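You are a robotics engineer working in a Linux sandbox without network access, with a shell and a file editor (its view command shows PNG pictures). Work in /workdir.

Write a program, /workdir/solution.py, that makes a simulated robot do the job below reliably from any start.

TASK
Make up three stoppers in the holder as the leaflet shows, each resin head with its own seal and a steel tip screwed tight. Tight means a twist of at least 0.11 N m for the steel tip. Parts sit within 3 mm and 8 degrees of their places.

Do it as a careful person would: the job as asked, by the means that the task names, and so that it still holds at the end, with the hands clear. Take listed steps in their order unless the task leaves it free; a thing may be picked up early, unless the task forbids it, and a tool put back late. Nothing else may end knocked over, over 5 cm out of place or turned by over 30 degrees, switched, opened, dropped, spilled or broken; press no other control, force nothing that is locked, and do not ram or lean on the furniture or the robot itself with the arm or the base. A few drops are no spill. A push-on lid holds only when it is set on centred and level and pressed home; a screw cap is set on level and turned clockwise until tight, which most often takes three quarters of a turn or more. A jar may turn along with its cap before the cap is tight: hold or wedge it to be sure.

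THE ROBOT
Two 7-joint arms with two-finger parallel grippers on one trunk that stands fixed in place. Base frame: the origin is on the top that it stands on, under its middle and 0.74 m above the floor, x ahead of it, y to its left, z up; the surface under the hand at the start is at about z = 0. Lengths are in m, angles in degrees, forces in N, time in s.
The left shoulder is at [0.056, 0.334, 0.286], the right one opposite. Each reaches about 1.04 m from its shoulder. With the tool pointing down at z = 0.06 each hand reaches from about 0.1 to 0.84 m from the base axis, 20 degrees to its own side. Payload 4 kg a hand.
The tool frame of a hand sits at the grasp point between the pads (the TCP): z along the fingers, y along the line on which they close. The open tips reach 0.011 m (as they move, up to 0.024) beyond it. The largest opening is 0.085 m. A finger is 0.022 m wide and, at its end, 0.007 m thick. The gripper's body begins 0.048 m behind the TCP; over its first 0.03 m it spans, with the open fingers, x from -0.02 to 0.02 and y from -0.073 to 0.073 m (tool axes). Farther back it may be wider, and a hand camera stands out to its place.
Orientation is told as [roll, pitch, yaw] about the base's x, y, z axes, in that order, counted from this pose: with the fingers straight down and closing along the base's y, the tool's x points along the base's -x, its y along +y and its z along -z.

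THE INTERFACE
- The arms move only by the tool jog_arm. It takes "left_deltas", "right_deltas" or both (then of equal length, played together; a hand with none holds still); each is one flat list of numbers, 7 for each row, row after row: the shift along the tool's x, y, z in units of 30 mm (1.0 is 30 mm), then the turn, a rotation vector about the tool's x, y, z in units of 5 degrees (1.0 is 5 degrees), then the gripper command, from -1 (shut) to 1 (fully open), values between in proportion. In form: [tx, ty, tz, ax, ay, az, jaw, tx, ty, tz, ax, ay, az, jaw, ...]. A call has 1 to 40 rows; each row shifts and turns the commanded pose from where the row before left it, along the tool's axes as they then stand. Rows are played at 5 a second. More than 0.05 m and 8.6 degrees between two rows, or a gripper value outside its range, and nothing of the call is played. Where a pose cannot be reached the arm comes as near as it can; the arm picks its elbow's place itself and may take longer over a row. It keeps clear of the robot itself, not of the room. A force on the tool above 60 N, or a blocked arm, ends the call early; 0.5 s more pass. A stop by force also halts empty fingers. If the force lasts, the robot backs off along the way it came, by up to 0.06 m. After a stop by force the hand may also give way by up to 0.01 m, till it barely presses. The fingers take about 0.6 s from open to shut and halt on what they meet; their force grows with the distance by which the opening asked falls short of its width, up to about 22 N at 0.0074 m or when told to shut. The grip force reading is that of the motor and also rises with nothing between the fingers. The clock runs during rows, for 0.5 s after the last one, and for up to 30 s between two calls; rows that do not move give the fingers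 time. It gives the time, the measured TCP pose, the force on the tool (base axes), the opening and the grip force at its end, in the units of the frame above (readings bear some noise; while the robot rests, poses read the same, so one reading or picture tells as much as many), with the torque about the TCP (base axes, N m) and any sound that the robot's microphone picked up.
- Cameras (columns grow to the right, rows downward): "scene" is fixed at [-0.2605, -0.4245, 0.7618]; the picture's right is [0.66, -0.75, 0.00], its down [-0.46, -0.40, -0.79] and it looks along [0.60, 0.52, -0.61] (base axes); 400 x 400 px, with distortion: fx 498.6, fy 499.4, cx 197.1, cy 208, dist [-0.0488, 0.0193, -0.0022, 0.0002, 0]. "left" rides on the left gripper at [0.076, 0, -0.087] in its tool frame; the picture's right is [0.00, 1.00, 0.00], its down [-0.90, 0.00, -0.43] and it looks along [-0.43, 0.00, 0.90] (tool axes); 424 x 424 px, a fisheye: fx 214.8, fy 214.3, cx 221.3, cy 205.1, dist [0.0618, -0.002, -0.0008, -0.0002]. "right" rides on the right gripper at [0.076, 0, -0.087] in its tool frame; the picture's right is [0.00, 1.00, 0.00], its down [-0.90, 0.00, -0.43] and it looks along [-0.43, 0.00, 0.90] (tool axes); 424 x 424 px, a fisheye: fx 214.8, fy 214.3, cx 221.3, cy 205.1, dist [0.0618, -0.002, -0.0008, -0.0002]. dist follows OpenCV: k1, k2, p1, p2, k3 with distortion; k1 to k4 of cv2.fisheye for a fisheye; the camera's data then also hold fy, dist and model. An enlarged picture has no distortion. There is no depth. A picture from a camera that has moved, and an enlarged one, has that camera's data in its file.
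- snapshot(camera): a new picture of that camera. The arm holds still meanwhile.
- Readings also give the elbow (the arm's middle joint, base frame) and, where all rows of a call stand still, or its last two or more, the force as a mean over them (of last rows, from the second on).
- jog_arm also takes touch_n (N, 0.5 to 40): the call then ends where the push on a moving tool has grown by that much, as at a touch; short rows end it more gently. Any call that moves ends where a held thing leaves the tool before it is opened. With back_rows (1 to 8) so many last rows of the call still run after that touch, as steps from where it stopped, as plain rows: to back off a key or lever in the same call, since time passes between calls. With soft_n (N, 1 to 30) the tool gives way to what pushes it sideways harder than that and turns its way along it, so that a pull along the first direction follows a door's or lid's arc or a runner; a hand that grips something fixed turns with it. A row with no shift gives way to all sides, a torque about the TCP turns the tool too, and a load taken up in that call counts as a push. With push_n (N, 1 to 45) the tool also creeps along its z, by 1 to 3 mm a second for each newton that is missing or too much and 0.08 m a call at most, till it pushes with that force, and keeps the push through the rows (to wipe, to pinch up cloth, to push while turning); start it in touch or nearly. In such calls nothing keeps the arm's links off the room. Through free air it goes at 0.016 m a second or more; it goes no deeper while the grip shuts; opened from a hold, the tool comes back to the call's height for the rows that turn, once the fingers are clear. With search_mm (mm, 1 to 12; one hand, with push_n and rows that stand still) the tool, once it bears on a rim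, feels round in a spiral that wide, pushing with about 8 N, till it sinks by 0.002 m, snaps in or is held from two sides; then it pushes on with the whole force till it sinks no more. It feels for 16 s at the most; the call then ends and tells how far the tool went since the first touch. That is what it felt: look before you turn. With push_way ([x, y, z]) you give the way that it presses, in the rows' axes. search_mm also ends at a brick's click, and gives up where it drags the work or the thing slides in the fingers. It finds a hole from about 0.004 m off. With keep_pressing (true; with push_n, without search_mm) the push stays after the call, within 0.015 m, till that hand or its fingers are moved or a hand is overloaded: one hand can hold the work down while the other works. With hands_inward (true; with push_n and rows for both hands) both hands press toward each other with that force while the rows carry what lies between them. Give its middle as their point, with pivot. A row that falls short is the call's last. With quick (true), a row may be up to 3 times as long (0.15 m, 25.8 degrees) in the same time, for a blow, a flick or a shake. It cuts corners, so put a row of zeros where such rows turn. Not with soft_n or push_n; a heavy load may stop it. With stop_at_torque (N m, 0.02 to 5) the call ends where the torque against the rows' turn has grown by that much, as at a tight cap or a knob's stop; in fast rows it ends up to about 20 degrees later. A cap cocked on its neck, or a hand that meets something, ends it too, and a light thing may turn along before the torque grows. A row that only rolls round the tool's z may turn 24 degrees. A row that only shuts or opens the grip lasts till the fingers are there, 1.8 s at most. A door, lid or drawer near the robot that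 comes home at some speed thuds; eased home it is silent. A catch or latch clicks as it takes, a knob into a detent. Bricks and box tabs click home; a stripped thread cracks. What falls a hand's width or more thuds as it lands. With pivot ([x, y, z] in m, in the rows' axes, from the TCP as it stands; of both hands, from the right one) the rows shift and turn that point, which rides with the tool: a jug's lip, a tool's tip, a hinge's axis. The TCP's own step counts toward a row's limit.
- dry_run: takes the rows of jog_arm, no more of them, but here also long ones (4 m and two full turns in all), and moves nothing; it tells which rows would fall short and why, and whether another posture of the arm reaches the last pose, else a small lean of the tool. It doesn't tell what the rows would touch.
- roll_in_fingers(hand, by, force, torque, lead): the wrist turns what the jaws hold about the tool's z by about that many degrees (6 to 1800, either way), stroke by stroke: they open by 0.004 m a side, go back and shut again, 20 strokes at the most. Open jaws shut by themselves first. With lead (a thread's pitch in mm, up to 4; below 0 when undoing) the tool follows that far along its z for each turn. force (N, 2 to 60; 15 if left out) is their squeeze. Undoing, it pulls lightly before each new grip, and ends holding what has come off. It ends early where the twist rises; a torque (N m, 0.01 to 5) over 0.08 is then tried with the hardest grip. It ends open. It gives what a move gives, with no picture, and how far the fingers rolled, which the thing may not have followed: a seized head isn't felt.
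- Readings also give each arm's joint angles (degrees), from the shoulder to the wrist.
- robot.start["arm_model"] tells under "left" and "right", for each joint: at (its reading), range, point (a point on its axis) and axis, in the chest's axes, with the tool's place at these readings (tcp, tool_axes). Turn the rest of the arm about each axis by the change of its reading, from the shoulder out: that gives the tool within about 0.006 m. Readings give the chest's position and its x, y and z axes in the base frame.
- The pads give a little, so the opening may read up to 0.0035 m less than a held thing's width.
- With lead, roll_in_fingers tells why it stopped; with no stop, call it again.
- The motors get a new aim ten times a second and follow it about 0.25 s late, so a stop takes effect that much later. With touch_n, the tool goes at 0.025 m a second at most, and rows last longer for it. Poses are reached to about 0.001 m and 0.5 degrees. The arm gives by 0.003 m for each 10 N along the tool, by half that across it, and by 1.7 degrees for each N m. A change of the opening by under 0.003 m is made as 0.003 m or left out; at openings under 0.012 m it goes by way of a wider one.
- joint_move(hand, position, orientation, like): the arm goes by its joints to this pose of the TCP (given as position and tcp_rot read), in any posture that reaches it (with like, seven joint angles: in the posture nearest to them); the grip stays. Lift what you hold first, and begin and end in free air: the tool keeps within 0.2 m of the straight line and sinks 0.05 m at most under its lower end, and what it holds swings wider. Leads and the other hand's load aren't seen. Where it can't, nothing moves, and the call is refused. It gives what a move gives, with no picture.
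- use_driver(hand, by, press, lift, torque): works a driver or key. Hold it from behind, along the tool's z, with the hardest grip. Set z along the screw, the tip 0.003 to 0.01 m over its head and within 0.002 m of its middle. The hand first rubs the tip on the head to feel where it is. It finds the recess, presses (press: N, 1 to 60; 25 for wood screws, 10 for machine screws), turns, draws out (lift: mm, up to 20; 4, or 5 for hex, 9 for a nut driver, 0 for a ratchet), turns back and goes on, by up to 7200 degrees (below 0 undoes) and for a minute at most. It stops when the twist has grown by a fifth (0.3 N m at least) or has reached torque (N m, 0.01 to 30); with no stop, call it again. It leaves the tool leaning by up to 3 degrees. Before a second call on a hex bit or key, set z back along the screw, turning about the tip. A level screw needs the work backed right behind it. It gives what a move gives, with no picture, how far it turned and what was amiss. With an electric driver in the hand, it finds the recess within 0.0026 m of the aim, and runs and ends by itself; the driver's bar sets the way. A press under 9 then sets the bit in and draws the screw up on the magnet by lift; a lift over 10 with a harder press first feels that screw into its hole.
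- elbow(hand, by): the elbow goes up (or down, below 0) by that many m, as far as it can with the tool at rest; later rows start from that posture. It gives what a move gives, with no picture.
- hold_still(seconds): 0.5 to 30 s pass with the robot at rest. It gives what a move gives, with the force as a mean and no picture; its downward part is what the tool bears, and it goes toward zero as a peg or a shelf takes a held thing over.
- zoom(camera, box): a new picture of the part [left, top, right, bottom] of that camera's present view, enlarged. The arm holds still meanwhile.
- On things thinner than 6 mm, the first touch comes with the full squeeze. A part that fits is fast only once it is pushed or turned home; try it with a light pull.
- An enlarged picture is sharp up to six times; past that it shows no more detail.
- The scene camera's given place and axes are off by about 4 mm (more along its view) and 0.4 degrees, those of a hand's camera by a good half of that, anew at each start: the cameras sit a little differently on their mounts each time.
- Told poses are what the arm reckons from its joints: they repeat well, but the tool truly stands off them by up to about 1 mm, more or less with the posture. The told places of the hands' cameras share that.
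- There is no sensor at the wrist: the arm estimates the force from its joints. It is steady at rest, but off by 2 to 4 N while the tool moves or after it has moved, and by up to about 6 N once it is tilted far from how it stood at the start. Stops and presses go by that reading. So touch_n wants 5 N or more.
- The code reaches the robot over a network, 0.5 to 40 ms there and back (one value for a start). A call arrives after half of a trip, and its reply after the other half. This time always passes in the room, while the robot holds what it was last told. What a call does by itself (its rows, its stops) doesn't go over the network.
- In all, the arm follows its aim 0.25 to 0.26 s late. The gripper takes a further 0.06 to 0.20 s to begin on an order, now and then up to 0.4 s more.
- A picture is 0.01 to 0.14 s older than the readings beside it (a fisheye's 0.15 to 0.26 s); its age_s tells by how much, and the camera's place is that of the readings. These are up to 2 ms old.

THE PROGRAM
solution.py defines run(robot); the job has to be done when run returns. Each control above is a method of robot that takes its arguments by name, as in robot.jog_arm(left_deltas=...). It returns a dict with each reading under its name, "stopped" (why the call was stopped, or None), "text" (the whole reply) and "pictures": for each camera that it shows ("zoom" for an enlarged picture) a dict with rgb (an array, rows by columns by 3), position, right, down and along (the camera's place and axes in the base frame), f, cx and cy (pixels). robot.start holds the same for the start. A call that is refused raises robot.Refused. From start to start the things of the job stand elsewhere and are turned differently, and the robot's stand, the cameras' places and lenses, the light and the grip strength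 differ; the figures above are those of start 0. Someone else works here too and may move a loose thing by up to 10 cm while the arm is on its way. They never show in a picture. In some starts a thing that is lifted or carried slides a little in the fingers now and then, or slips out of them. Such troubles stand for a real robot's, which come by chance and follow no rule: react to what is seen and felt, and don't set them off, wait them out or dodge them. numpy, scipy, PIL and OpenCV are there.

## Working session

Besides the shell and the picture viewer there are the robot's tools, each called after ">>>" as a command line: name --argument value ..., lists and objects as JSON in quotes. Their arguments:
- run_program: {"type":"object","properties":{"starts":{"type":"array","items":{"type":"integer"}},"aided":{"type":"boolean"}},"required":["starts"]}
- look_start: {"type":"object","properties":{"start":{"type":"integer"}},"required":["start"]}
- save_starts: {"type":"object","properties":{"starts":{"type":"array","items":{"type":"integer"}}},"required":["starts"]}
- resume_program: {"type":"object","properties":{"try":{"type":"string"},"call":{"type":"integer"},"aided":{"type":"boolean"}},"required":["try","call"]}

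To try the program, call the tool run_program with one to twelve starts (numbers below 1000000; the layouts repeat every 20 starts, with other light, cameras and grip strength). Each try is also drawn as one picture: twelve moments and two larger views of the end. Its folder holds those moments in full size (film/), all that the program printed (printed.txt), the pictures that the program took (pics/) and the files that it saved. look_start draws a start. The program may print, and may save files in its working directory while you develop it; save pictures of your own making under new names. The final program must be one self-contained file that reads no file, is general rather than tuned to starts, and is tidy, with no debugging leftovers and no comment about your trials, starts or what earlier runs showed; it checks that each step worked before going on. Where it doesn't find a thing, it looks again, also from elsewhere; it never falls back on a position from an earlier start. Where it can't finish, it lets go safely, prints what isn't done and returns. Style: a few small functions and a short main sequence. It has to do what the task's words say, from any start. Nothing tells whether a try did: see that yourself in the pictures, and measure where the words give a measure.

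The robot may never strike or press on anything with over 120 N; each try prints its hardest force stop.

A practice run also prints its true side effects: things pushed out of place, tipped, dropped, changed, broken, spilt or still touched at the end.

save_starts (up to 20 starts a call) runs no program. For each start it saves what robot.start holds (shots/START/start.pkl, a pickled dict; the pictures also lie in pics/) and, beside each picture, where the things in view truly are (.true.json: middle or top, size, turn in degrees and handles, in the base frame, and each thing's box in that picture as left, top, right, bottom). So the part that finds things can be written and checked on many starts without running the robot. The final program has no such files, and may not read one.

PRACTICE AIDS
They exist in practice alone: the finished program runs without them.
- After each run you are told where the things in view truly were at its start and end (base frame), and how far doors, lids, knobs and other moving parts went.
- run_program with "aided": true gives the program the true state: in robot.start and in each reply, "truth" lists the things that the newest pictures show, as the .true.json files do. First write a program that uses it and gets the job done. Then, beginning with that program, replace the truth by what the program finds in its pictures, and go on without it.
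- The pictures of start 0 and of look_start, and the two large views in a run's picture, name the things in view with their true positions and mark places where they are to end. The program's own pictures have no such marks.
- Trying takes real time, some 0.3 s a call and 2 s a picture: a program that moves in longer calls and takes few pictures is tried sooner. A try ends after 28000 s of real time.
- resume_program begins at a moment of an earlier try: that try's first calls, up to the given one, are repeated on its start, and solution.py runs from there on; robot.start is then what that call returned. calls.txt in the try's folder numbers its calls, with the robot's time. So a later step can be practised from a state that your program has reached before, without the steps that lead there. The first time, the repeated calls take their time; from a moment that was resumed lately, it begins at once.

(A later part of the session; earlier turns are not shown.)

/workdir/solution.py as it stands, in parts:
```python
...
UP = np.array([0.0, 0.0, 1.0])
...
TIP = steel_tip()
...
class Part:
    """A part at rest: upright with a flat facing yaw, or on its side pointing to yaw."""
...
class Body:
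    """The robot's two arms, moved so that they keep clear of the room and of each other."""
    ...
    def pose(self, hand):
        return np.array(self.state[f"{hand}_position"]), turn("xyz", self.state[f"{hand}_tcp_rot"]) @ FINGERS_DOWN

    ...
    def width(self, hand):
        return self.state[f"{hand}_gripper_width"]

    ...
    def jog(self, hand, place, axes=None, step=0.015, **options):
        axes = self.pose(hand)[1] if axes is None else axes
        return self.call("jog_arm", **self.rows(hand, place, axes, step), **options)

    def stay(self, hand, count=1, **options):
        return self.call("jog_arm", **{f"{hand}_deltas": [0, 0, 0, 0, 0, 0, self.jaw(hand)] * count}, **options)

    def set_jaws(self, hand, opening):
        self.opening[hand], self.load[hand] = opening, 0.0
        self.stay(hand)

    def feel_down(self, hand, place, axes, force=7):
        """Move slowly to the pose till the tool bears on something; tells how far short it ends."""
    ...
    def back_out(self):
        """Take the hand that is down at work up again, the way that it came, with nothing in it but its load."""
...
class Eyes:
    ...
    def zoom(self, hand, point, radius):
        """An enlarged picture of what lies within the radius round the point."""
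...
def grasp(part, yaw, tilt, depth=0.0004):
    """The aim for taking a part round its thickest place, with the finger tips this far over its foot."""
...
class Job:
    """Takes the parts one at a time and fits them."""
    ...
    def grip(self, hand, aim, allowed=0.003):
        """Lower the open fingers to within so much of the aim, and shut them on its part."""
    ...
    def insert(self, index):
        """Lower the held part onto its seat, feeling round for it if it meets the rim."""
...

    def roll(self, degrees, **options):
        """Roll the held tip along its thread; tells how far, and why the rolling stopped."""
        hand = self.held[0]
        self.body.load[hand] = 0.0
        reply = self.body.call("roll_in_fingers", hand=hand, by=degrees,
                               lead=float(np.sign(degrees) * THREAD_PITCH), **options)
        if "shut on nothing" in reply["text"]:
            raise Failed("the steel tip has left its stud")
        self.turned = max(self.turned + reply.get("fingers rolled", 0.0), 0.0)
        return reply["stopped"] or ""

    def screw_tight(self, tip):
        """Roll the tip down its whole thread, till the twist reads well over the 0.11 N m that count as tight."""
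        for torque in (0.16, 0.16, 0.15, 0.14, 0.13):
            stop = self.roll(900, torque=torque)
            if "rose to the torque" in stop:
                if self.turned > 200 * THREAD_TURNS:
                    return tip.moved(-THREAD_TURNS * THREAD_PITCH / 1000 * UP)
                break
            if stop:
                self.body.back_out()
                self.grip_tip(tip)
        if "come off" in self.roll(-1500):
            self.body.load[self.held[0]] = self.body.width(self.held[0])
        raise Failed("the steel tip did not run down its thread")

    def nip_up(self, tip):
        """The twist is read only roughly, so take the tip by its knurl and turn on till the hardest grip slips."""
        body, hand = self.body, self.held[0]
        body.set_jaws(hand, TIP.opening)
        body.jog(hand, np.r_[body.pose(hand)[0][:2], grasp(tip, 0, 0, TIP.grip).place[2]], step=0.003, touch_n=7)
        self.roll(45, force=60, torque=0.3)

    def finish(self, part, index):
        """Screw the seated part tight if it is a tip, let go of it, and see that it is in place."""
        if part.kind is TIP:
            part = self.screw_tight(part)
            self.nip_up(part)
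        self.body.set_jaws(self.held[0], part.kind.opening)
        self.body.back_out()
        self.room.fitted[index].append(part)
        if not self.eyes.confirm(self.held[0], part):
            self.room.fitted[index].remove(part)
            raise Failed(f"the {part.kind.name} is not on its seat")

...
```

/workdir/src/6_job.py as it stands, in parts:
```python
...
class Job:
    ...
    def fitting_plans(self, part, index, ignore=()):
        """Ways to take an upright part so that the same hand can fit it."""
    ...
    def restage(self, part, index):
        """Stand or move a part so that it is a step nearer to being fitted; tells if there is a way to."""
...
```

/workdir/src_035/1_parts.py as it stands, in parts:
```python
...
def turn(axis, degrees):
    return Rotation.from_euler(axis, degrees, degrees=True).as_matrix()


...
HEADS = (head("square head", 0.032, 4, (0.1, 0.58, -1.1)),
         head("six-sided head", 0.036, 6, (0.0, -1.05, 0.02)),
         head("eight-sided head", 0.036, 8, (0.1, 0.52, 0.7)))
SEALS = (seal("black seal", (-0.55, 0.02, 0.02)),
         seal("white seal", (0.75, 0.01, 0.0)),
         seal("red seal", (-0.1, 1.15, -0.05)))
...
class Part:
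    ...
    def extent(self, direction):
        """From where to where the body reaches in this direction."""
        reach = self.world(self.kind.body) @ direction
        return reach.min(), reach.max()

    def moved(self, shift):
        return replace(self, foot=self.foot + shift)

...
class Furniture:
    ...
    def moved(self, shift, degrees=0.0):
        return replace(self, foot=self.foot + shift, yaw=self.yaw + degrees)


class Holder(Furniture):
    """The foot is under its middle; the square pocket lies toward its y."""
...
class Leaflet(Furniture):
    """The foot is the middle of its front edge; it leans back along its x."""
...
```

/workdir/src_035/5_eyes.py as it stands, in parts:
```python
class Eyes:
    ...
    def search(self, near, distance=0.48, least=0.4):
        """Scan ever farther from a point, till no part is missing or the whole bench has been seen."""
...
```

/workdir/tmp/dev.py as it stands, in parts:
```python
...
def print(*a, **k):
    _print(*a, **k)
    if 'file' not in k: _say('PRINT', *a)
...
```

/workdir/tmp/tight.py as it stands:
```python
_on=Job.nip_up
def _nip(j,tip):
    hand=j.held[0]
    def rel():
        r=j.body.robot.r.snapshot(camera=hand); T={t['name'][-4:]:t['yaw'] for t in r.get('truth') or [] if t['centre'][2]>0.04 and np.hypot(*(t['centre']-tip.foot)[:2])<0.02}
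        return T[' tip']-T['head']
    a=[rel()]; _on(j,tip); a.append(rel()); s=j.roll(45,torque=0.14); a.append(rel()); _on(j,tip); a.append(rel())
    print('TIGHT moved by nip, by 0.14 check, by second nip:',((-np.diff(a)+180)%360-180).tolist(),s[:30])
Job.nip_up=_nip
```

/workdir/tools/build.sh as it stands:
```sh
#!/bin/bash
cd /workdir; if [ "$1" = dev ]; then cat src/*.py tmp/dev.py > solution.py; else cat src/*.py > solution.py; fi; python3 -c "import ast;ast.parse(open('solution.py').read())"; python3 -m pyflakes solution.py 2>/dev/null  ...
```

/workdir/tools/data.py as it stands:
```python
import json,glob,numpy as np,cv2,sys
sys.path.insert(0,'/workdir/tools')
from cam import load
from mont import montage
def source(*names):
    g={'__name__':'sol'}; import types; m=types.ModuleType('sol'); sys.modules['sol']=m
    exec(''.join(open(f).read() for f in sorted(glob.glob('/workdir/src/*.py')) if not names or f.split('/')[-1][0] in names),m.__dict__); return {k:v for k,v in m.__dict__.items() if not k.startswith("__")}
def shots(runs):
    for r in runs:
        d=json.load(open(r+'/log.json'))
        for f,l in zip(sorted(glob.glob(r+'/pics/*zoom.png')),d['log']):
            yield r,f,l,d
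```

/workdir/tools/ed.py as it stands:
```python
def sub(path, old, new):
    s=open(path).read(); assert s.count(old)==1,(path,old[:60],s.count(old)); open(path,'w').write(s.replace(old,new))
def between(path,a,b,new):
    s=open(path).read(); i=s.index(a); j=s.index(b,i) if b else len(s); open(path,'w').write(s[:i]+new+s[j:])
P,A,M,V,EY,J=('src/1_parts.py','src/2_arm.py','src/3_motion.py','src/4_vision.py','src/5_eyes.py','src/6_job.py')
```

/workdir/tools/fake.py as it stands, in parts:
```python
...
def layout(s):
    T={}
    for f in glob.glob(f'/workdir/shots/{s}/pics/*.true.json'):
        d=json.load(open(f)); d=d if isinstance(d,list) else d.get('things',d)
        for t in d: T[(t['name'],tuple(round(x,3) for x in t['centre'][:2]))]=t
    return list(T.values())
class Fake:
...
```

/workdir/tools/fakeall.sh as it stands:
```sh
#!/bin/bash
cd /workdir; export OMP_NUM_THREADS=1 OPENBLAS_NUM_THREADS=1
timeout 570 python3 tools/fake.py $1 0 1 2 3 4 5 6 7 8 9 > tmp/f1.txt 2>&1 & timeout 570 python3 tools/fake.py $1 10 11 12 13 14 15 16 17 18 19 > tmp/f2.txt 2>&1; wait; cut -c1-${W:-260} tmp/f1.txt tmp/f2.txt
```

```bash
cd /workdir; cat src/*.py > solution.py; cat >> solution.py <<'E'

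def run(robot):
    b=Body.__new__(Body); b.robot=robot; b.state=dict(robot.start); b.opening={'left':0.0,'right':0.03}; b.load={'left':0.0,'right':0.0}; b.hover=None
    h='left'; tcp,axes=b.pose(h); place=np.r_[tcp[:2],0.0919]
    def show(r=None):
        t=[(t['centre'].tolist() if hasattr(t['centre'],'tolist') else t['centre'],t['tilt']) for t in robot.snapshot(camera=h)['truth'] if 'tip' in t['name'] and abs(t['centre'][1]+0.025)<0.03]
        print(b.pose(h)[0],b.width(h),b.state['left_force'],t, r and ' | '.join(l for l in r['text'].split('\n') if not l.startswith(('left_','right_','chest'))))
    b.feel_down(h,place-0.004*UP,axes); show()
    r=b.stay(h,2,push_n=10,search_mm=5,push_way=(-UP@axes).tolist()); show(r)
    robot.zoom(camera=h,box=[170,170,280,280])
E
```

```text
(no output)
```

>>> resume_program --try "036_start17009" --call 269 --aided true

```text
start 17009: the program ran to its end; ended at 591 s after 6 calls; force stops 0; side effects: st tip2 is still touched; picture: runs/039_start17009/film.png
truly, at the start (base frame, m): square resin head middle [0.29, 0.176, 0.028], turned 62.0 degrees; ribbed seal middle [0.351, -0.159, 0.011], turned 70.0 degrees; six-sided resin head middle [0.401, 0.191, 0.028], turned -178.0 degrees; ribbed seal middle [0.168, 0.091, 0.011], turned 132.0 degrees; eight-sided resin head middle [0.147, -0.126, 0.028], turned -87.0 degrees; ribbed seal middle [0.238, -0.341, 0.011], turned 159.0 degrees; steel tip middle [0.409, -0.002, 0.009], turned -32.0 degrees; steel tip middle [0.379, -0.286, 0.009], turned -18.0 degrees; steel tip middle [0.398, -0.223, 0.009], turned 175.0 degrees; leaflet middle [0.564, -0.025, 0.133], turned -90.0 degrees; pouring funnel middle [0.39, 0.41, 0.027], turned 90.0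 degrees; funnel block middle [0.39, 0.41, 0.01], turned -90.0 degrees; thumb nut middle [0.285, 0.37, 0.008], turned 90.0 degrees; ball stopper pattern middle [0.295, 0.445, 0.022], turned -90.0 degrees; thumb nut middle [0.215, 0.37, 0.008], turned 90.0 degrees; locating dome middle [0.425, 0.49, 0.009], turned 90.0 degrees
truly, at the end (base frame, m): square resin head middle [0.27, 0.047, 0.043], turned 88.0 degrees; ribbed seal middle [0.27, 0.047, 0.052], turned 82.0 degrees; six-sided resin head middle [0.269, -0.025, 0.043], turned -149.0 degrees; ribbed seal middle [0.268, -0.025, 0.053], turned 101.0 degrees; eight-sided resin head middle [0.27, -0.096, 0.043], turned -90.0 degrees; ribbed seal middle [0.271, -0.096, 0.052], turned -140.0 degrees; steel tip middle [0.27, 0.047, 0.078], turned 84.0 degrees; steel tip middle [0.379, -0.286, 0.009], turned -18.0 degrees; steel tip middle [0.267, -0.025, 0.082], turned -129.0 degrees; leaflet middle [0.564, -0.025, 0.133], turned -90.0 degrees; thumb nut middle [0.285, 0.37, 0.008], turned 90.0 degrees; thumb nut middle [0.215, 0.37, 0.008], turned 90.0 degrees
[ 0.2711 -0.0242  0.0949] 0.0196 [-0.3, 1.3, 1.2] [([0.274, -0.022, 0.085], 3)] None
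[ 0.2637 -0.0263  0.0894] 0.0196 [2.0, -1.2, 7.7] [([0.267, -0.025, 0.082], 3)] time_s: 591.2 | left joints allow a turn about the tool's z of: [150.0, -290.0] | the left tool went since the first touch: [-0.0073, -0.002, -0.0056]
```

```bash
cd /workdir; cp tmp/clean_035.py solution.py; grep -h -A1 search_mm runs/02[3-9]_*/log.txt runs/03[0-4]_*/log.txt | grep -v '^--' | awk 'NR%2==1{z=$12" w"$17} NR%2==0{$1="";print substr($0,1,230)}' | sed 's/\[.*//' | sed -E 's/[0-9]+\.[0-9]+/N/g' | sort | uniq -c | sort -rn | head -20
```

```text
     24  right joints allow a turn about the tool's z of: 
     19  left joints allow a turn about the tool's z of: 
```

```bash
cd /workdir; python3 - <<'E'
import glob,re,numpy as np
rows=[]
for f in sorted(glob.glob('runs/02[3-9]_*/log.txt')+glob.glob('runs/03[0-4]_*/log.txt')):
    L=open(f).read().split('\n'); searched=False; last=None
    for i,l in enumerate(L):
        if 'jog_arm' in l:
            last=np.array(eval(re.search(r't=\d+ (\[.*?\])',l)[1])); searched|='search_mm' in l
        if 'joint_move' in l: searched=False
        if 'INSERT steel' in l:
            aim=np.array(eval(re.search(r'aim (\[.*?\])',l)[1]))
            x=min((220,270,320),key=lambda x:abs(x-aim[0])); y=min((y0+k*72 for y0 in range(-275,26,50) for k in(-1,0,1)),key=lambda y:abs(y-aim[1]))
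            cal=[m for m in L if 'CALIBRATE' in m][0]; h=eval(re.search(r'CALIBRATE (\[.*?\])',cal)[1]); y0=min(range(-275,26,50),key=lambda y:abs(y-h[1])); y=min((y0+k*72 for k in(-1,0,1)),key=lambda y:abs(y-aim[1]))
            rows.append((searched,np.hypot(*(aim[:2]-[x,y])),np.hypot(*(last[:2]-[x,y])),last[2]-aim[2]))
R=np.array(rows,float)
for s in (0,1):
    Q=R[R[:,0]==s]; print('searched',s,len(Q),'aim off',np.percentile(Q[:,1],[50,90,100]).round(1),'end off',np.percentile(Q[:,2],[50,90,100]).round(1),'dz',np.percentile(Q[:,3],[0,50,90,100]).round(1))
print(R[R[:,0]==1][:,1:].round(1).tolist())
E
```

```text
searched 0 71 aim off [0.6 1.1 1.7] end off [0.6 1.3 2.2] dz [-1.4 -0.5  0.1  0.4]
searched 1 2 aim off [0.6 0.7 0.7] end off [2.8 3.1 3.1] dz [-4.9 -3.9 -3.1 -2.9]
[[0.4, 2.6, -4.9], [0.7, 3.1, -2.9]]
```

```bash
cd /workdir; cat > tmp/e17.py <<'E'
import sys; sys.path.insert(0,'tools')
from ed import *
between(J,'    def nip_up(self, tip):','    def finish(','''    def nip_up(self, tip):
        """The twist is read only roughly, so take the tip by its knurl and turn on till the hardest grip slips."""
        self.centre_on(tip)
        self.roll(45, force=60, torque=0.3)

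''')
sub(J,'''    def roll(self, degrees, **options):''','''    def centre_on(self, tip):
        """Bring the fingers round the knurl of a tip that is on its stud, unless they are there."""
        body, hand, place = self.body, self.held[0], grasp(tip, 0, 0, TIP.grip).place
        if np.linalg.norm(body.pose(hand)[0] - place) > 0.0015:
            body.set_jaws(hand, TIP.opening)
            body.jog(hand, place, step=0.003, touch_n=7)

    def roll(self, degrees, **options):''')
sub(J,'''count as tight."""
        for torque''','''count as tight."""
        self.centre_on(tip)
        for torque''')
E
python3 tmp/e17.py; cat src/*.py > solution.py; cat >> solution.py <<'E'

def run(robot):
    b=Body.__new__(Body); b.robot=robot; b.state=dict(robot.start); b.opening={'left':0.0,'right':0.03}; b.load={'left':0.0,'right':0.0}; b.hover=None
    h='left'; tcp,axes=b.pose(h); place=np.r_[tcp[:2],0.0919]
    def show(n):
        t=[(np.array(t['centre']).tolist(),t['tilt'],t['yaw']) for t in robot.snapshot(camera=h)['truth'] if 'tip' in t['name'] and abs(t['centre'][1]+0.025)<0.03]
        print(n,b.pose(h)[0],b.width(h),b.state['left_force'],t)
    b.feel_down(h,place-0.004*UP,axes)
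    b.stay(h,2,push_n=10,search_mm=5,push_way=(-UP@axes).tolist()); show('searched')
    j=Job.__new__(Job); j.body=b; j.held=(h,None,None); j.turned=0.0; tip=Part(TIP,np.array([0.2705,-0.0238,TIP.seat]))
    j.centre_on(tip); show('centred')
    tip=j.screw_tight(tip); show(f'screwed {j.turned}')
    j.nip_up(tip); show('nipped'); b.set_jaws(h,0.032); b.back_out()
E
```

```text
(no output)
```

>>> resume_program --try "036_start17009" --call 269 --aided true

```text
start 17009: the program crashed; ended at 621 s after 9 calls; force stops 0; side effects: none; picture: runs/040_start17009/film.png
truly, at the start (base frame, m): square resin head middle [0.29, 0.176, 0.028], turned 62.0 degrees; ribbed seal middle [0.351, -0.159, 0.011], turned 70.0 degrees; six-sided resin head middle [0.401, 0.191, 0.028], turned -178.0 degrees; ribbed seal middle [0.168, 0.091, 0.011], turned 132.0 degrees; eight-sided resin head middle [0.147, -0.126, 0.028], turned -87.0 degrees; ribbed seal middle [0.238, -0.341, 0.011], turned 159.0 degrees; steel tip middle [0.409, -0.002, 0.009], turned -32.0 degrees; steel tip middle [0.379, -0.286, 0.009], turned -18.0 degrees; steel tip middle [0.398, -0.223, 0.009], turned 175.0 degrees; leaflet middle [0.564, -0.025, 0.133], turned -90.0 degrees; pouring funnel middle [0.39, 0.41, 0.027], turned 90.0 degrees; funnel block middle [0.39, 0.41, 0.01], turned -90.0 degrees; thumb nut middle [0.285, 0.37, 0.008], turned 90.0 degrees; ball stopper pattern middle [0.295, 0.445, 0.022], turned -90.0 degrees; thumb nut middle [0.215, 0.37, 0.008], turned 90.0 degrees; locating dome middle [0.425, 0.49, 0.009], turned 90.0 degrees
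truly, at the end (base frame, m): square resin head middle [0.27, 0.047, 0.043], turned 89.0 degrees; ribbed seal middle [0.27, 0.047, 0.052], turned 82.0 degrees; six-sided resin head middle [0.27, -0.025, 0.043], turned -149.0 degrees; ribbed seal middle [0.271, -0.024, 0.052], turned 115.0 degrees; eight-sided resin head middle [0.27, -0.096, 0.043], turned -90.0 degrees; ribbed seal middle [0.271, -0.096, 0.052], turned -140.0 degrees; steel tip middle [0.27, 0.047, 0.078], turned 84.0 degrees; steel tip middle [0.379, -0.286, 0.009], turned -18.0 degrees; steel tip middle [0.273, 0.012, 0.035], turned 101.0 degrees; leaflet middle [0.564, -0.025, 0.133], turned -90.0 degrees; thumb nut middle [0.285, 0.37, 0.008], turned 90.0 degrees; thumb nut middle [0.215, 0.37, 0.008], turned 90.0 degrees
searched [ 0.2739 -0.0161  0.0875] 0.0196 [-0.2, 2.4, 2.4] [([0.279, -0.013, 0.078], 16, -133.0)]
centred [ 0.2704 -0.0249  0.0912] 0.0317 [-0.4, 3.1, -0.2] []
Traceback (most recent call last):
  File "solution.py", line 1374, in run
    tip=j.screw_tight(tip); show(f'screwed {j.turned}')
  File "solution.py", line 1256, in screw_tight
    self.grip_tip(tip)
    ~~~~~~~~~~~~~^^^^^
  File "solution.py", line 1187, in grip_tip
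    self.grip_unseen(roomy(self.body.plans(upright_grasps(tip, [0]), TIP.opening)), TIP.opening, 0.003)
                           ~~~~~~~~~~~~~~~^^^^^^^^^^^^^^^^^^^^^^^^^^^^^^^^^^^^^^^
  File "solution.py", line 486, in plans
    arm = self.arms[hand]
          ^^^^^^^^^
AttributeError: 'Body' object has no attribute 'arms'
```

```bash
cd /workdir; sed -i "s/^    b.feel_down(h,place-0.004\*UP,axes)$/    b.feel_down(h,place-0.004*UP,axes); show('touched')/" solution.py; tail -9 solution.py | cut -c1-120
```

```text
    def show(n):
        t=[(np.array(t['centre']).tolist(),t['tilt'],t['yaw']) for t in robot.snapshot(camera=h)['truth'] if 'tip' in t[
        print(n,b.pose(h)[0],b.width(h),b.state['left_force'],t)
    b.feel_down(h,place-0.004*UP,axes); show('touched')
    b.stay(h,2,push_n=10,search_mm=5,push_way=(-UP@axes).tolist()); show('searched')
    j=Job.__new__(Job); j.body=b; j.held=(h,None,None); j.turned=0.0; tip=Part(TIP,np.array([0.2705,-0.0238,TIP.seat]))
    j.centre_on(tip); show('centred')
    tip=j.screw_tight(tip); show(f'screwed {j.turned}')
    j.nip_up(tip); show('nipped'); b.set_jaws(h,0.032); b.back_out()
```

>>> resume_program --try "036_start17009" --call 269 --aided true

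```text
start 17009: the program crashed; ended at 607 s after 10 calls; force stops 0; side effects: none; picture: runs/041_start17009/film.png
truly, at the start (base frame, m): square resin head middle [0.29, 0.176, 0.028], turned 62.0 degrees; ribbed seal middle [0.351, -0.159, 0.011], turned 70.0 degrees; six-sided resin head middle [0.401, 0.191, 0.028], turned -178.0 degrees; ribbed seal middle [0.168, 0.091, 0.011], turned 132.0 degrees; eight-sided resin head middle [0.147, -0.126, 0.028], turned -87.0 degrees; ribbed seal middle [0.238, -0.341, 0.011], turned 159.0 degrees; steel tip middle [0.409, -0.002, 0.009], turned -32.0 degrees; steel tip middle [0.379, -0.286, 0.009], turned -18.0 degrees; steel tip middle [0.398, -0.223, 0.009], turned 175.0 degrees; leaflet middle [0.564, -0.025, 0.133], turned -90.0 degrees; pouring funnel middle [0.39, 0.41, 0.027], turned 90.0 degrees; funnel block middle [0.39, 0.41, 0.01], turned -90.0 degrees; thumb nut middle [0.285, 0.37, 0.008], turned 90.0 degrees; ball stopper pattern middle [0.295, 0.445, 0.022], turned -90.0 degrees; thumb nut middle [0.215, 0.37, 0.008], turned 90.0 degrees; locating dome middle [0.425, 0.49, 0.009], turned 90.0 degrees
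truly, at the end (base frame, m): square resin head middle [0.27, 0.047, 0.043], turned 88.0 degrees; ribbed seal middle [0.27, 0.047, 0.052], turned 82.0 degrees; six-sided resin head middle [0.27, -0.025, 0.043], turned -150.0 degrees; ribbed seal middle [0.269, -0.025, 0.052], turned 103.0 degrees; eight-sided resin head middle [0.27, -0.096, 0.043], turned -90.0 degrees; ribbed seal middle [0.271, -0.096, 0.052], turned -140.0 degrees; steel tip middle [0.27, 0.047, 0.078], turned 84.0 degrees; steel tip middle [0.379, -0.286, 0.009], turned -18.0 degrees; steel tip middle [0.279, 0.017, 0.035], turned 122.0 degrees; leaflet middle [0.564, -0.025, 0.133], turned -90.0 degrees; thumb nut middle [0.285, 0.37, 0.008], turned 90.0 degrees; thumb nut middle [0.215, 0.37, 0.008], turned 90.0 degrees
touched [ 0.2711 -0.0242  0.0949] 0.0196 [-0.3, 1.3, 1.2] [([0.274, -0.022, 0.085], 3, -134.0)]
searched [ 0.2744 -0.0174  0.089 ] 0.0196 [0.9, 1.1, -0.2] [([0.281, -0.014, 0.079], 24, -131.0)]
centred [ 0.2702 -0.0241  0.0922] 0.0317 [0.0, 0.7, -1.0] []
Traceback (most recent call last):
  File "solution.py", line 1374, in run
    tip=j.screw_tight(tip); show(f'screwed {j.turned}')
  File "solution.py", line 1256, in screw_tight
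    self.grip_tip(tip)
    ~~~~~~~~~~~~~^^^^^
  File "solution.py", line 1187, in grip_tip
    self.grip_unseen(roomy(self.body.plans(upright_grasps(tip, [0]), TIP.opening)), TIP.opening, 0.003)
                           ~~~~~~~~~~~~~~~^^^^^^^^^^^^^^^^^^^^^^^^^^^^^^^^^^^^^^^
  File "solution.py", line 486, in plans
    arm = self.arms[hand]
          ^^^^^^^^^
AttributeError: 'Body' object has no attribute 'arms'
```

```bash
cd /workdir; cat > tmp/e18.py <<'E'
import sys; sys.path.insert(0,'tools')
from ed import *
between(J,'    def centre_on(self, tip):','    def roll(','''    def centre_on(self, tip):
        """Take a tip that is on its stud anew by its knurl, unless the fingers are just there."""
        body, hand, aim = self.body, self.held[0], grasp(tip, 0, 0, TIP.grip)
        place, axes = body.pose(hand)
        if np.linalg.norm(place - aim.place) > 0.0015:
            body.set_jaws(hand, TIP.opening)
            self.grip(hand, replace(aim, axes=axes))

''')
E
python3 tmp/e18.py; W=200 tools/fakeall.sh 1; tools/build.sh dev; cat tmp/tight.py >> solution.py
```

```text
0 1 ok  takes 13 calls 201 short 0 cpu 21 []
1 1 ok  takes 14 calls 229 short 0 cpu 26 []
2 1 ok  takes 13 calls 210 short 0 cpu 22 []
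3 1 ok  takes 13 calls 192 short 0 cpu 21 []
4 1 ok  takes 15 calls 237 short 0 cpu 25 []
5 1 ok  takes 13 calls 196 short 1 cpu 19 []
6 1 ok  takes 12 calls 193 short 0 cpu 19 []
7 1 ok  takes 13 calls 209 short 0 cpu 21 []
8 1 ok  takes 15 calls 222 short 0 cpu 16 []
9 1 ok  takes 12 calls 183 short 0 cpu 18 []
10 1 ok  takes 13 calls 192 short 0 cpu 17 []
11 1 ok  takes 12 calls 188 short 0 cpu 18 []
12 1 ok  takes 12 calls 181 short 0 cpu 17 []
13 1 ok  takes 12 calls 209 short 0 cpu 23 []
14 1 ok  takes 14 calls 221 short 0 cpu 18 []
15 1 ok  takes 15 calls 240 short 0 cpu 22 []
16 1 ok  takes 14 calls 239 short 0 cpu 25 []
17 1 ok  takes 13 calls 217 short 0 cpu 21 []
18 1 ok  takes 14 calls 214 short 0 cpu 21 []
19 1 ok  takes 13 calls 192 short 1 cpu 19 []
```

```bash
cd /workdir; cat > tmp/g4.py <<'E'
import sys; sys.path.insert(0,'/workdir/tools')
from fake import *
rng=np.random.default_rng(0); bad=0; N=0; need=0
for n in (0,4,8,13,15,19):
    T=layout(n); job=Job(Fake(n)); room=job.room
    fb=[t for t in T if t['name']=='funnel block']; c=np.array(fb[0]['centre'][:2])-[0.12,0.435]
    room.holder=Holder(np.r_[c,0],0.0); L=[t for t in T if t['name']=='leaflet'][0]; ly=(L['yaw']+45)%90-45
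    room.leaflet=Leaflet(np.r_[L['centre'][:2],0]-turn('z',ly)@[0.0965,0,0],ly)
    job.take=lambda *a:False
    for kind in (*HEADS,SEALS[0],TIP):
        for side in (1,-1):
            for yaw in ((0,15,30,45) if kind.flats else (0,)):
                p=Part(kind,np.r_[c+[0,rng.uniform(-.08,.08)],0],yaw); lo,hi=p.extent(np.array([1.,0,0]))
                p=p.moved(np.array([c[0]+0.0358-lo if side>0 else c[0]-0.0358-hi,0,0])); room.loose=[p]; N+=1
                if not job.fitting_plans(p,1):
                    need+=1
                    if not job.restage(p,1): bad+=1; print('BAD',n,kind.name,side,yaw)
print(N,'cases touching the holder;',need,'need restaging;',bad,'without a way')
E
OMP_NUM_THREADS=1 timeout 550 python3 tmp/g4.py
```

```text
168 cases touching the holder; 60 need restaging; 0 without a way
```

>>> run_program --starts '[13000,14004,17009,21008]' --aided true

```text
start 13000: the program ran to its end; ended at 1098 s after 407 calls; force stops 0; side effects: none; picture: runs/042_start13000/film.png
truly, at the start (base frame, m): square resin head middle [0.222, -0.009, 0.028], turned 30.0 degrees; ribbed seal middle [0.257, -0.366, 0.011], turned -1.0 degrees; six-sided resin head middle [0.284, 0.217, 0.028], turned 38.0 degrees; ribbed seal middle [0.412, -0.201, 0.011], turned 92.0 degrees; eight-sided resin head middle [0.399, 0.282, 0.028], turned -58.0 degrees; ribbed seal middle [0.535, -0.158, 0.011], turned -112.0 degrees; steel tip middle [0.423, -0.08, 0.009], turned -143.0 degrees; steel tip middle [0.211, 0.058, 0.009], turned 143.0 degrees; steel tip middle [0.335, -0.228, 0.009], turned -74.0 degrees; leaflet middle [0.591, 0.118, 0.133], turned -96.0 degrees; thumb nut middle [0.335, 0.42, 0.008], turned 90.0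 degrees; pouring funnel middle [0.44, 0.46, 0.027], turned 90.0 degrees; funnel block middle [0.44, 0.46, 0.01], turned -90.0 degrees; thumb nut middle [0.265, 0.42, 0.008], turned 90.0 degrees; ball stopper pattern middle [0.345, 0.495, 0.022], turned -90.0 degrees; lid middle [0.665, -0.455, 0.173], turned -115.0 degrees
truly, at the end (base frame, m): square resin head middle [0.32, 0.097, 0.043], turned -2.0 degrees; ribbed seal middle [0.32, 0.098, 0.052], turned -4.0 degrees; six-sided resin head middle [0.32, 0.025, 0.043], turned 27.0 degrees; ribbed seal middle [0.32, 0.025, 0.052], turned 119.0 degrees; eight-sided resin head middle [0.32, -0.047, 0.043], turned 86.0 degrees; ribbed seal middle [0.32, -0.047, 0.052], turned -75.0 degrees; steel tip middle [0.32, 0.025, 0.078], turned 142.0 degrees; steel tip middle [0.32, 0.097, 0.078], turned -114.0 degrees; steel tip middle [0.32, -0.047, 0.078], turned -53.0 degrees; faceted stopper pattern middle [0.265, 0.575, 0.023], turned -90.0 degrees; pointed stopper pattern middle [0.265, 0.495, 0.025], turned -90.0 degrees
Trying again: the part slipped in the fingers.
Trying again: the part slipped in the fingers.
Trying again: the part slipped in the fingers.
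TIGHT moved by nip, by 0.14 check, by second nip: [3.0, 0.0, 1.0] the twist at the wrist rose to
TIGHT moved by nip, by 0.14 check, by second nip: [2.0, 0.0, 1.0] the twist at the wrist rose to
Trying again: the part slipped in the fingers.
TIGHT moved by nip, by 0.14 check, by second nip: [2.0, 0.0, 1.0] the twist at the wrist rose to
All three stoppers are made up.

start 14004: the program ran to its end; ended at 1380 s after 559 calls; force stops 0; side effects: none; picture: runs/042_start14004/film.png
truly, at the start (base frame, m): square resin head middle [0.131, -0.059, 0.028], turned 70.0 degrees; ribbed seal middle [0.137, -0.349, 0.011], turned 59.0 degrees; six-sided resin head middle [0.308, 0.041, 0.028], turned -50.0 degrees; ribbed seal middle [0.342, -0.133, 0.011], turned 18.0 degrees; eight-sided resin head middle [0.132, 0.018, 0.028], turned -107.0 degrees; ribbed seal middle [0.143, -0.251, 0.011], turned -36.0 degrees; steel tip middle [0.311, -0.333, 0.009], turned -179.0 degrees; steel tip middle [0.069, -0.091, 0.009], turned 69.0 degrees; steel tip middle [0.339, -0.056, 0.009], turned -15.0 degrees; leaflet middle [0.52, -0.13, 0.133], turned -91.0 degrees; lid middle [0.565, -0.655, 0.173], turned -115.0 degrees; pouring funnel middle [0.34, 0.26, 0.027], turned 90.0 degrees; funnel block middle [0.34, 0.26, 0.01], turned -90.0 degrees; thumb nut middle [0.235, 0.22, 0.008], turned 90.0 degrees; thumb nut middle [0.165, 0.22, 0.008], turned 90.0 degrees; spray can middle [0.565, -0.655, 0.089], turned -115.0 degrees
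truly, at the end (base frame, m): square resin head middle [0.22, -0.103, 0.043], turned 1.0 degrees; ribbed seal middle [0.22, -0.103, 0.052], turned 44.0 degrees; six-sided resin head middle [0.22, -0.175, 0.043], turned -90.0 degrees; ribbed seal middle [0.22, -0.175, 0.052], turned 3.0 degrees; eight-sided resin head middle [0.22, -0.247, 0.043], turned -92.0 degrees; ribbed seal middle [0.22, -0.247, 0.052], turned -22.0 degrees; steel tip middle [0.22, -0.247, 0.078], turned 25.0 degrees; steel tip middle [0.22, -0.175, 0.078], turned 22.0 degrees; steel tip middle [0.22, -0.103, 0.078], turned 22.0 degrees
Trying again: the part slipped in the fingers.
Trying again: the six-sided head is no longer where it was.
Trying again: the six-sided head did not go down onto its seat.
Trying again: the part slipped in the fingers.
Trying again: the part slipped in the fingers.
TIGHT moved by nip, by 0.14 check, by second nip: [12.0, 0.0, 2.0] the twist at the wrist rose to
TIGHT moved by nip, by 0.14 check, by second nip: [5.0, 0.0, 0.0] the twist at the wrist rose to
TIGHT moved by nip, by 0.14 check, by second nip: [4.0, 0.0, 1.0] the twist at the wrist rose to
All three stoppers are made up.

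start 17009: the program ran to its end; ended at 1210 s after 472 calls; force stops 0; side effects: none; picture: runs/042_start17009/film.png
truly, at the start (base frame, m): square resin head middle [0.29, 0.176, 0.028], turned 62.0 degrees; ribbed seal middle [0.351, -0.159, 0.011], turned 70.0 degrees; six-sided resin head middle [0.401, 0.191, 0.028], turned -178.0 degrees; ribbed seal middle [0.168, 0.091, 0.011], turned 132.0 degrees; eight-sided resin head middle [0.147, -0.126, 0.028], turned -87.0 degrees; ribbed seal middle [0.238, -0.341, 0.011], turned 159.0 degrees; steel tip middle [0.409, -0.002, 0.009], turned -32.0 degrees; steel tip middle [0.379, -0.286, 0.009], turned -18.0 degrees; steel tip middle [0.398, -0.223, 0.009], turned 175.0 degrees; leaflet middle [0.564, -0.025, 0.133], turned -90.0 degrees; pouring funnel middle [0.39, 0.41, 0.027], turned 90.0 degrees; funnel block middle [0.39, 0.41, 0.01], turned -90.0 degrees; thumb nut middle [0.285, 0.37, 0.008], turned 90.0 degrees; ball stopper pattern middle [0.295, 0.445, 0.022], turned -90.0 degrees; thumb nut middle [0.215, 0.37, 0.008], turned 90.0 degrees; locating dome middle [0.425, 0.49, 0.009], turned 90.0 degrees
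truly, at the end (base frame, m): square resin head middle [0.27, 0.047, 0.043], turned 88.0 degrees; ribbed seal middle [0.27, 0.047, 0.052], turned 83.0 degrees; six-sided resin head middle [0.27, -0.025, 0.043], turned -153.0 degrees; ribbed seal middle [0.27, -0.025, 0.052], turned 98.0 degrees; eight-sided resin head middle [0.27, -0.097, 0.043], turned -94.0 degrees; ribbed seal middle [0.27, -0.097, 0.052], turned -141.0 degrees; steel tip middle [0.27, 0.047, 0.078], turned -153.0 degrees; steel tip middle [0.27, -0.097, 0.078], turned -62.0 degrees; steel tip middle [0.27, -0.025, 0.078], turned -152.0 degrees; pointed stopper pattern middle [0.215, 0.445, 0.025], turned -90.0 degrees; thumb nut middle [0.215, 0.37, 0.008], turned 90.0 degrees
TIGHT moved by nip, by 0.14 check, by second nip: [2.0, 1.0, 0.0] the twist at the wrist rose to
TIGHT moved by nip, by 0.14 check, by second nip: [1.0, 1.0, 0.0] the twist at the wrist rose to
Trying again: the fingers did not close on the steel tip.
TIGHT moved by nip, by 0.14 check, by second nip: [2.0, 0.0, 0.0] the twist at the wrist rose to
All three stoppers are made up.

start 21008: the program ran to its end; ended at 1118 s after 428 calls; force stops 0; side effects: none; picture: runs/042_start21008/film.png
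truly, at the start (base frame, m): square resin head middle [0.263, 0.163, 0.028], turned 2.0 degrees; ribbed seal middle [0.099, -0.173, 0.011], turned -80.0 degrees; six-sided resin head middle [0.073, 0.087, 0.028], turned -119.0 degrees; ribbed seal middle [0.085, -0.121, 0.011], turned 112.0 degrees; eight-sided resin head middle [0.147, 0.109, 0.028], turned 138.0 degrees; ribbed seal middle [0.019, -0.087, 0.011], turned 131.0 degrees; steel tip middle [0.076, -0.059, 0.009], turned 3.0 degrees; steel tip middle [0.165, -0.041, 0.009], turned 84.0 degrees; steel tip middle [0.298, -0.166, 0.009], turned -133.0 degrees; leaflet middle [0.466, -0.136, 0.133], turned -77.0 degrees; pouring funnel middle [0.34, 0.36, 0.027], turned 90.0 degrees; funnel block middle [0.34, 0.36, 0.01], turned -90.0 degrees; locating dome middle [0.375, 0.44, 0.009], turned 90.0 degrees; locating dome middle [0.32, 0.44, 0.009], turned 90.0 degrees; thumb nut middle [0.235, 0.32, 0.008], turned 90.0 degrees; ball stopper pattern middle [0.245, 0.395, 0.022], turned -90.0 degrees
truly, at the end (base frame, m): square resin head middle [0.22, -0.003, 0.043], turned -2.0 degrees; ribbed seal middle [0.22, -0.003, 0.052], turned -52.0 degrees; six-sided resin head middle [0.22, -0.075, 0.043], turned -153.0 degrees; ribbed seal middle [0.22, -0.075, 0.052], turned 134.0 degrees; eight-sided resin head middle [0.22, -0.147, 0.043], turned 176.0 degrees; ribbed seal middle [0.22, -0.147, 0.052], turned 137.0 degrees; steel tip middle [0.22, -0.147, 0.078], turned 122.0 degrees; steel tip middle [0.22, -0.075, 0.078], turned 63.0 degrees; steel tip middle [0.22, -0.003, 0.078], turned 10.0 degrees; faceted stopper pattern middle [0.165, 0.475, 0.023], turned -90.0 degrees; pointed stopper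 pattern middle [0.165, 0.395, 0.025], turned -90.0 degrees; mould box base middle [0.22, 0.695, 0.049], turned -90.0 degrees; drum stopper pattern middle [0.245, 0.475, 0.02], turned -90.0 degrees
TIGHT moved by nip, by 0.14 check, by second nip: [3.0, 1.0, 0.0] the twist at the wrist rose to
TIGHT moved by nip, by 0.14 check, by second nip: [2.0, 1.0, 0.0] the twist at the wrist rose to
TIGHT moved by nip, by 0.14 check, by second nip: [3.0, 1.0, 0.0] the twist at the wrist rose to
All three stoppers are made up.
```

```bash
cd /workdir; grep -B22 -A14 "did not go down" runs/042_start14004/log.txt | grep -v joint_move | cut -c1-230; echo ======; grep -B24 -A3 "did not close" runs/042_start17009/log.txt | grep -v joint_move | cut -c1-230; ls -l --time-style=+%H:%M runs/042_*/log.txt runs/042_*/solution.py
```

```text
[117] jog_arm left  t=202 [307.8, 41.6, 96.7] [0, 0, -170] w 47.6 F [0.5, -0.5, 1.0]  
[118] IDENTIFY at [308.0, 41.6, 0.0] -> None  cpu 0.2
[118] PRINT Trying again: the six-sided head is no longer where it was.
[122] IDENTIFY at [266.6, 74.1, 0.0] -> six-sided head [265.6, 75.3, 13.0] yaw 32 pitch None score 0.70 TRUE six-sided resin head [267.0, 76.0, 28.0] -58.0 0 cpu 0.7
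[122] SCAN [294.6, 50.1, 0.0] 0.42 missing [] others 4 cpu 1.3
[125] jog_arm left  t=211 [265.6, 75.2, 96.9] [0, 0, -178] w 47.6 F [-0.5, 0.6, -0.1]  
[126] IDENTIFY at [265.6, 75.3, 0.0] -> six-sided head [266.5, 75.3, 13.0] yaw 32 pitch None score 0.67 TRUE six-sided resin head [267.0, 76.0, 28.0] -58.0 0 cpu 0.2
[127] jog_arm left {'touch_n': 7} t=216 [265.6, 75.8, 36.6] [0, 0, -178] w 47.6 F [0.0, 0.3, 1.0]  
[128] jog_arm left  t=217 [265.9, 75.1, 36.9] [0, 0, -178] w 36.1 F [-0.3, 0.6, 1.5]  
[129] jog_arm left  t=219 [264.7, 75.8, 96.9] [0, 0, -178] w 36.1 F [0.6, 0.4, -1.2]  
[133] jog_arm left {'touch_n': 7} t=227 [219.0, -174.5, 57.2] [0, 0, 150] w 36.1 F [0.7, 1.1, 2.8] stopped in row 17 (left hand): the force on the tool changed by as much as was asked; the commanded pose now lies on the row's line
[134] jog_arm left {'touch_n': 7} t=228 [219.0, -174.5, 57.2] [0, 0, 150] w 36.1 F [0.4, 1.2, 3.2] stopped in row 3 (left hand): the force on the tool changed by as much as was asked; the commanded pose now lies on the row's line,
[135] jog_arm left {'push_n': 10, 'search_mm': 5} t=236 [217.0, -173.1, 57.6] [0, 2, 150] w 36.1 F [0.8, 0.9, 1.3] stopped in row 2 (left hand): it sank and bears again, or is held from two sides; the commanded pose is now the mea
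[135]     left joints allow a turn about the tool's z of: [270.0, -170.0] | the left tool went since the first touch: [-0.002, 0.0013, 0.0004] | stopped in row 2 (left hand): it sank and bears again, or is held from two sides; the
[136] jog_arm left {'touch_n': 7} t=237 [217.5, -173.2, 57.3] [0, 1, 150] w 36.1 F [0.2, -0.4, 1.8] stopped in row 4 (left hand): the force on the tool changed by as much as was asked; the commanded pose now lies on the row's line
[137] jog_arm left {'push_n': 10, 'search_mm': 5} t=254 [219.3, -174.0, 57.1] [0, 0, 151] w 36.1 F [-6.8, -0.2, 5.3]  
[137]     left joints allow a turn about the tool's z of: [260.0, -170.0] | the left tool went since the first touch: [0.0015, -0.0004, 0.0] [71.9, 45.1, -0.7, 88.3, 0.5, 46.2, -43.3]
[138] jog_arm left {'touch_n': 7} t=256 [219.1, -173.8, 57.1] [0, 0, 151] w 36.1 F [0.0, 1.3, 0.5] stopped in row 4 (left hand): the force on the tool changed by as much as was asked; the commanded pose now lies on the row's line,
[138] PRINT Trying again: the six-sided head did not go down onto its seat.
[139] jog_arm left  t=257 [219.8, -174.9, 98.8] [0, 0, 151] w 36.1 F [0.3, 0.4, -2.4]  
[143] jog_arm left {'touch_n': 5} t=266 [280.0, 34.7, 42.1] [0, 0, -170] w 36.1 F [0.7, 0.5, 0.7] stopped in row 20 (left hand): the force on the tool changed by as much as was asked; the commanded pose now lies on the row's line,
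[144] jog_arm left {'touch_n': 5} t=267 [279.9, 34.7, 42.1] [0, 0, -170] w 36.1 F [0.4, 1.0, 1.5] stopped in row 3 (left hand): the force on the tool changed by as much as was asked; the commanded pose now lies on the row's line, 
[145] jog_arm left  t=268 [279.9, 34.7, 42.0] [0, 0, -170] w 52.9 F [0.2, 0.3, 0.3]  
[146] jog_arm left  t=270 [279.0, 35.2, 97.1] [0, 0, -170] w 52.9 F [0.4, 0.1, -2.3]  
[146] PUT_DOWN six-sided head [279.6, 35.1, 13.0] yaw 40 pitch None tilt 0 cpu 0.0
[149] jog_arm left  t=272 [279.4, 35.6, 97.4] [0, 0, -170] w 47.6 F [0.2, 0.1, -1.3]  
[150] IDENTIFY at [279.6, 35.1, 0.0] -> six-sided head [280.6, 34.8, 13.0] yaw 40 pitch None score 0.66 TRUE six-sided resin head [281.0, 35.0, 28.0] -50.0 0 cpu 0.2
[151] jog_arm left {'touch_n': 7} t=277 [281.5, 35.6, 36.0] [0, 0, -170] w 47.6 F [0.7, 0.5, 0.1]  
[152] jog_arm left  t=278 [281.5, 35.7, 36.0] [0, 0, -170] w 36.1 F [0.8, 0.5, 0.3]  
[153] jog_arm left  t=280 [279.3, 35.5, 98.1] [0, 0, -170] w 36.1 F [0.5, -0.2, -1.3]  
======
[324] jog_arm left  t=839 [331.1, -323.9, 86.0] [0, 0, -40] w 32.8 F [0.7, 1.3, -1.5]  
[325] IDENTIFY at [330.5, -323.9, 0.0] -> steel tip [328.5, -321.4, 15.5] yaw 0 pitch None score 0.53 TRUE steel tip [330.0, -323.0, 16.0] 69.0 0 cpu 0.2
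[326] jog_arm left {'touch_n': 7} t=844 [327.8, -321.1, 25.0] [0, 0, -40] w 32.8 F [0.5, 0.3, -0.4]  
[327] jog_arm left  t=845 [327.8, -321.1, 25.0] [0, 0, -40] w 19.6 F [-0.2, 0.2, -0.4]  
[328] jog_arm left  t=847 [330.3, -324.2, 86.3] [0, 0, -40] w 19.6 F [1.1, 0.4, -0.3]  
[332] jog_arm left {'touch_n': 7} t=855 [270.8, -96.2, 94.6] [0, 0, 30] w 19.6 F [0.5, 1.6, -0.1] stopped in row 15 (left hand): the force on the tool changed by as much as was asked; the commanded pose now lies on the row's line,
[333] jog_arm left {'touch_n': 7} t=856 [270.7, -96.3, 94.5] [0, 0, 30] w 19.6 F [1.7, 0.7, 0.4] stopped in row 3 (left hand): the force on the tool changed by as much as was asked; the commanded pose now lies on the row's line, a
[334] jog_arm left {'push_n': 10, 'search_mm': 5} t=874 [273.5, -95.9, 94.4] [0, 0, 30] w 19.6 F [0.6, -0.9, 6.9]  
[334]     left joints allow a turn about the tool's z of: [140.0, -310.0] | the left tool went since the first touch: [0.0025, 0.0006, -0.0003] [61.1, 36.8, -3.2, 97.6, 2.6, 45.6, 84.1]
[335] jog_arm left {'touch_n': 7} t=875 [275.0, -96.4, 89.9] [0, 0, 30] w 19.3 F [2.9, 0.5, 10.7]  
[335] INSERT steel tip [270.5, -95.9, 81.5] yaw 330 pitch None aim [270.5, -95.9, 91.9] cpu 0.1
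[336] jog_arm left  t=876 [275.2, -96.1, 89.8] [0, 0, 30] w 32.4 F [0.3, 1.5, 0.6]  
[337] jog_arm left {'touch_n': 7} t=877 [266.8, -93.4, 86.1] [0, 0, 30] w 32.4 F [1.9, 0.1, -0.9]  
[338] jog_arm left  t=878 [268.0, -96.1, 89.1] [0, 0, 30] w 5.6 F [1.4, -1.3, 2.6]  
[339] jog_arm left  t=880 [268.0, -96.0, 89.1] [0, 0, 30] w 32.0 F [-0.2, 1.3, -1.0]  
[339] PRINT Trying again: the fingers did not close on the steel tip.
[340] jog_arm left  t=882 [269.8, -93.7, 128.2] [0, 0, 30] w 32.0 F [0.3, 0.3, -1.4]  
[343] SCAN [245.5, -148.9, 0.0] 0.42 missing ['steel tip'] others 1 cpu 0.5
-rw-r--r-- 1 agent agent 41879 01:26 runs/042_start13000/log.txt
-rw-r--r-- 1 agent agent 73450 00:52 runs/042_start13000/solution.py
-rw-r--r-- 1 agent agent 55806 01:31 runs/042_start14004/log.txt
-rw-r--r-- 1 agent agent 73450 00:52 runs/042_start14004/solution.py
-rw-r--r-- 1 agent agent 49149 01:27 runs/042_start17009/log.txt
-rw-r--r-- 1 agent agent 73450 00:52 runs/042_start17009/solution.py
-rw-r--r-- 1 agent agent 43972 01:26 runs/042_start21008/log.txt
-rw-r--r-- 1 agent agent 73450 00:52 runs/042_start21008/solution.py
```

```bash
cd /workdir; python3 - <<'E'
import glob,re,json,numpy as np
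allr=[]
for run in sorted(glob.glob('runs/02[3-7]_*')+glob.glob('runs/03[0-4]_*')+glob.glob('runs/042_*')):
    try: L=open(run+'/log.txt').read().split('\n')
    except Exception: continue
    for i,l in enumerate(L):
        if 'IDENTIFY' in l and 'pitch None' in l and 'TRUE' in l and 'jog_arm' in L[i-1] and 'touch_n' in L[i+1] and l.count('TRUE')==1:
            hand=L[i-1].split()[2]; rot=eval(re.findall(r'\[[^\]]*\]',L[i-1])[2])
            if abs(rot[1])>3 or abs(rot[0])>3: continue
            seen,true=(np.array(eval(x)) for x in re.findall(r'\[[^\]]*\]',l)[2:4])
            k=i+1
            while 'touch_n' in L[k]: k+=1
            tcp=np.array(eval(re.search(r't=\d+ (\[.*?\])',L[k])[1]))
            a=np.array([np.cos(np.radians(rot[2])),np.sin(np.radians(rot[2])),0])
            reach=np.hypot(seen[0]-56,seen[1]-(334 if hand=='left' else -334))
            allr.append(((seen-true)@a,(tcp-seen)@a,(tcp-true)@a,reach,'tip' in l))
            if '17009' in run: print(hand,l.split('->')[1][:14],np.round(allr[-1][:4],1),rot[2])
R=np.array(allr,float)
print(len(R),'vision',R[:,0].mean().round(2),R[:,0].std().round(2),'| arm off aim',R[:,1].mean().round(2),R[:,1].std().round(2),'| sum',R[:,2].mean().round(2),R[:,2].std().round(2))
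for lo,hi in ((0,350),(350,500),(500,600),(600,900)):
    Q=R[(R[:,3]>=lo)&(R[:,3]<hi)]; print(lo,hi,len(Q),Q[:,:3].mean(0).round(2),Q[:,:3].std(0).round(2))
E
```

```text
right  square head [ [-3.000e-01  6.000e-01  3.000e-01  5.614e+02] -118
right  six-sided hea [2.000e-01 5.000e-01 6.000e-01 6.282e+02] -118
right  black seal [3 [-3.000e-01 -1.300e+00 -1.600e+00  3.434e+02] -135
right  white seal [1 [-4.000e-01 -1.200e+00 -1.600e+00  4.395e+02] -120
left  red seal [236 [-2.000e+00  1.000e-01 -1.800e+00  6.972e+02] -45
right  steel tip [15 [-1.4e+00 -1.0e-01 -1.4e+00  4.4e+02] -125
left  steel tip [27 [ -2.2   1.1  -1.2 690.9] -40
left  steel tip [32 [-2.200e+00 -7.000e-01 -2.900e+00  7.098e+02] -40
left  steel tip [24 [ 1.100e+00 -1.000e+00  1.000e-01  5.941e+02] 85
281 vision -0.03 0.85 | arm off aim -0.04 0.65 | sum -0.07 1.1
0 350 43 [0.16 0.2  0.36] [0.93 0.68 1.35]
350 500 127 [ 0.06 -0.11 -0.05] [0.76 0.61 1.01]
500 600 73 [-0.11 -0.07 -0.19] [0.82 0.67 1.04]
600 900 38 [-0.39 -0.04 -0.43] [0.95 0.64 1.03]
```

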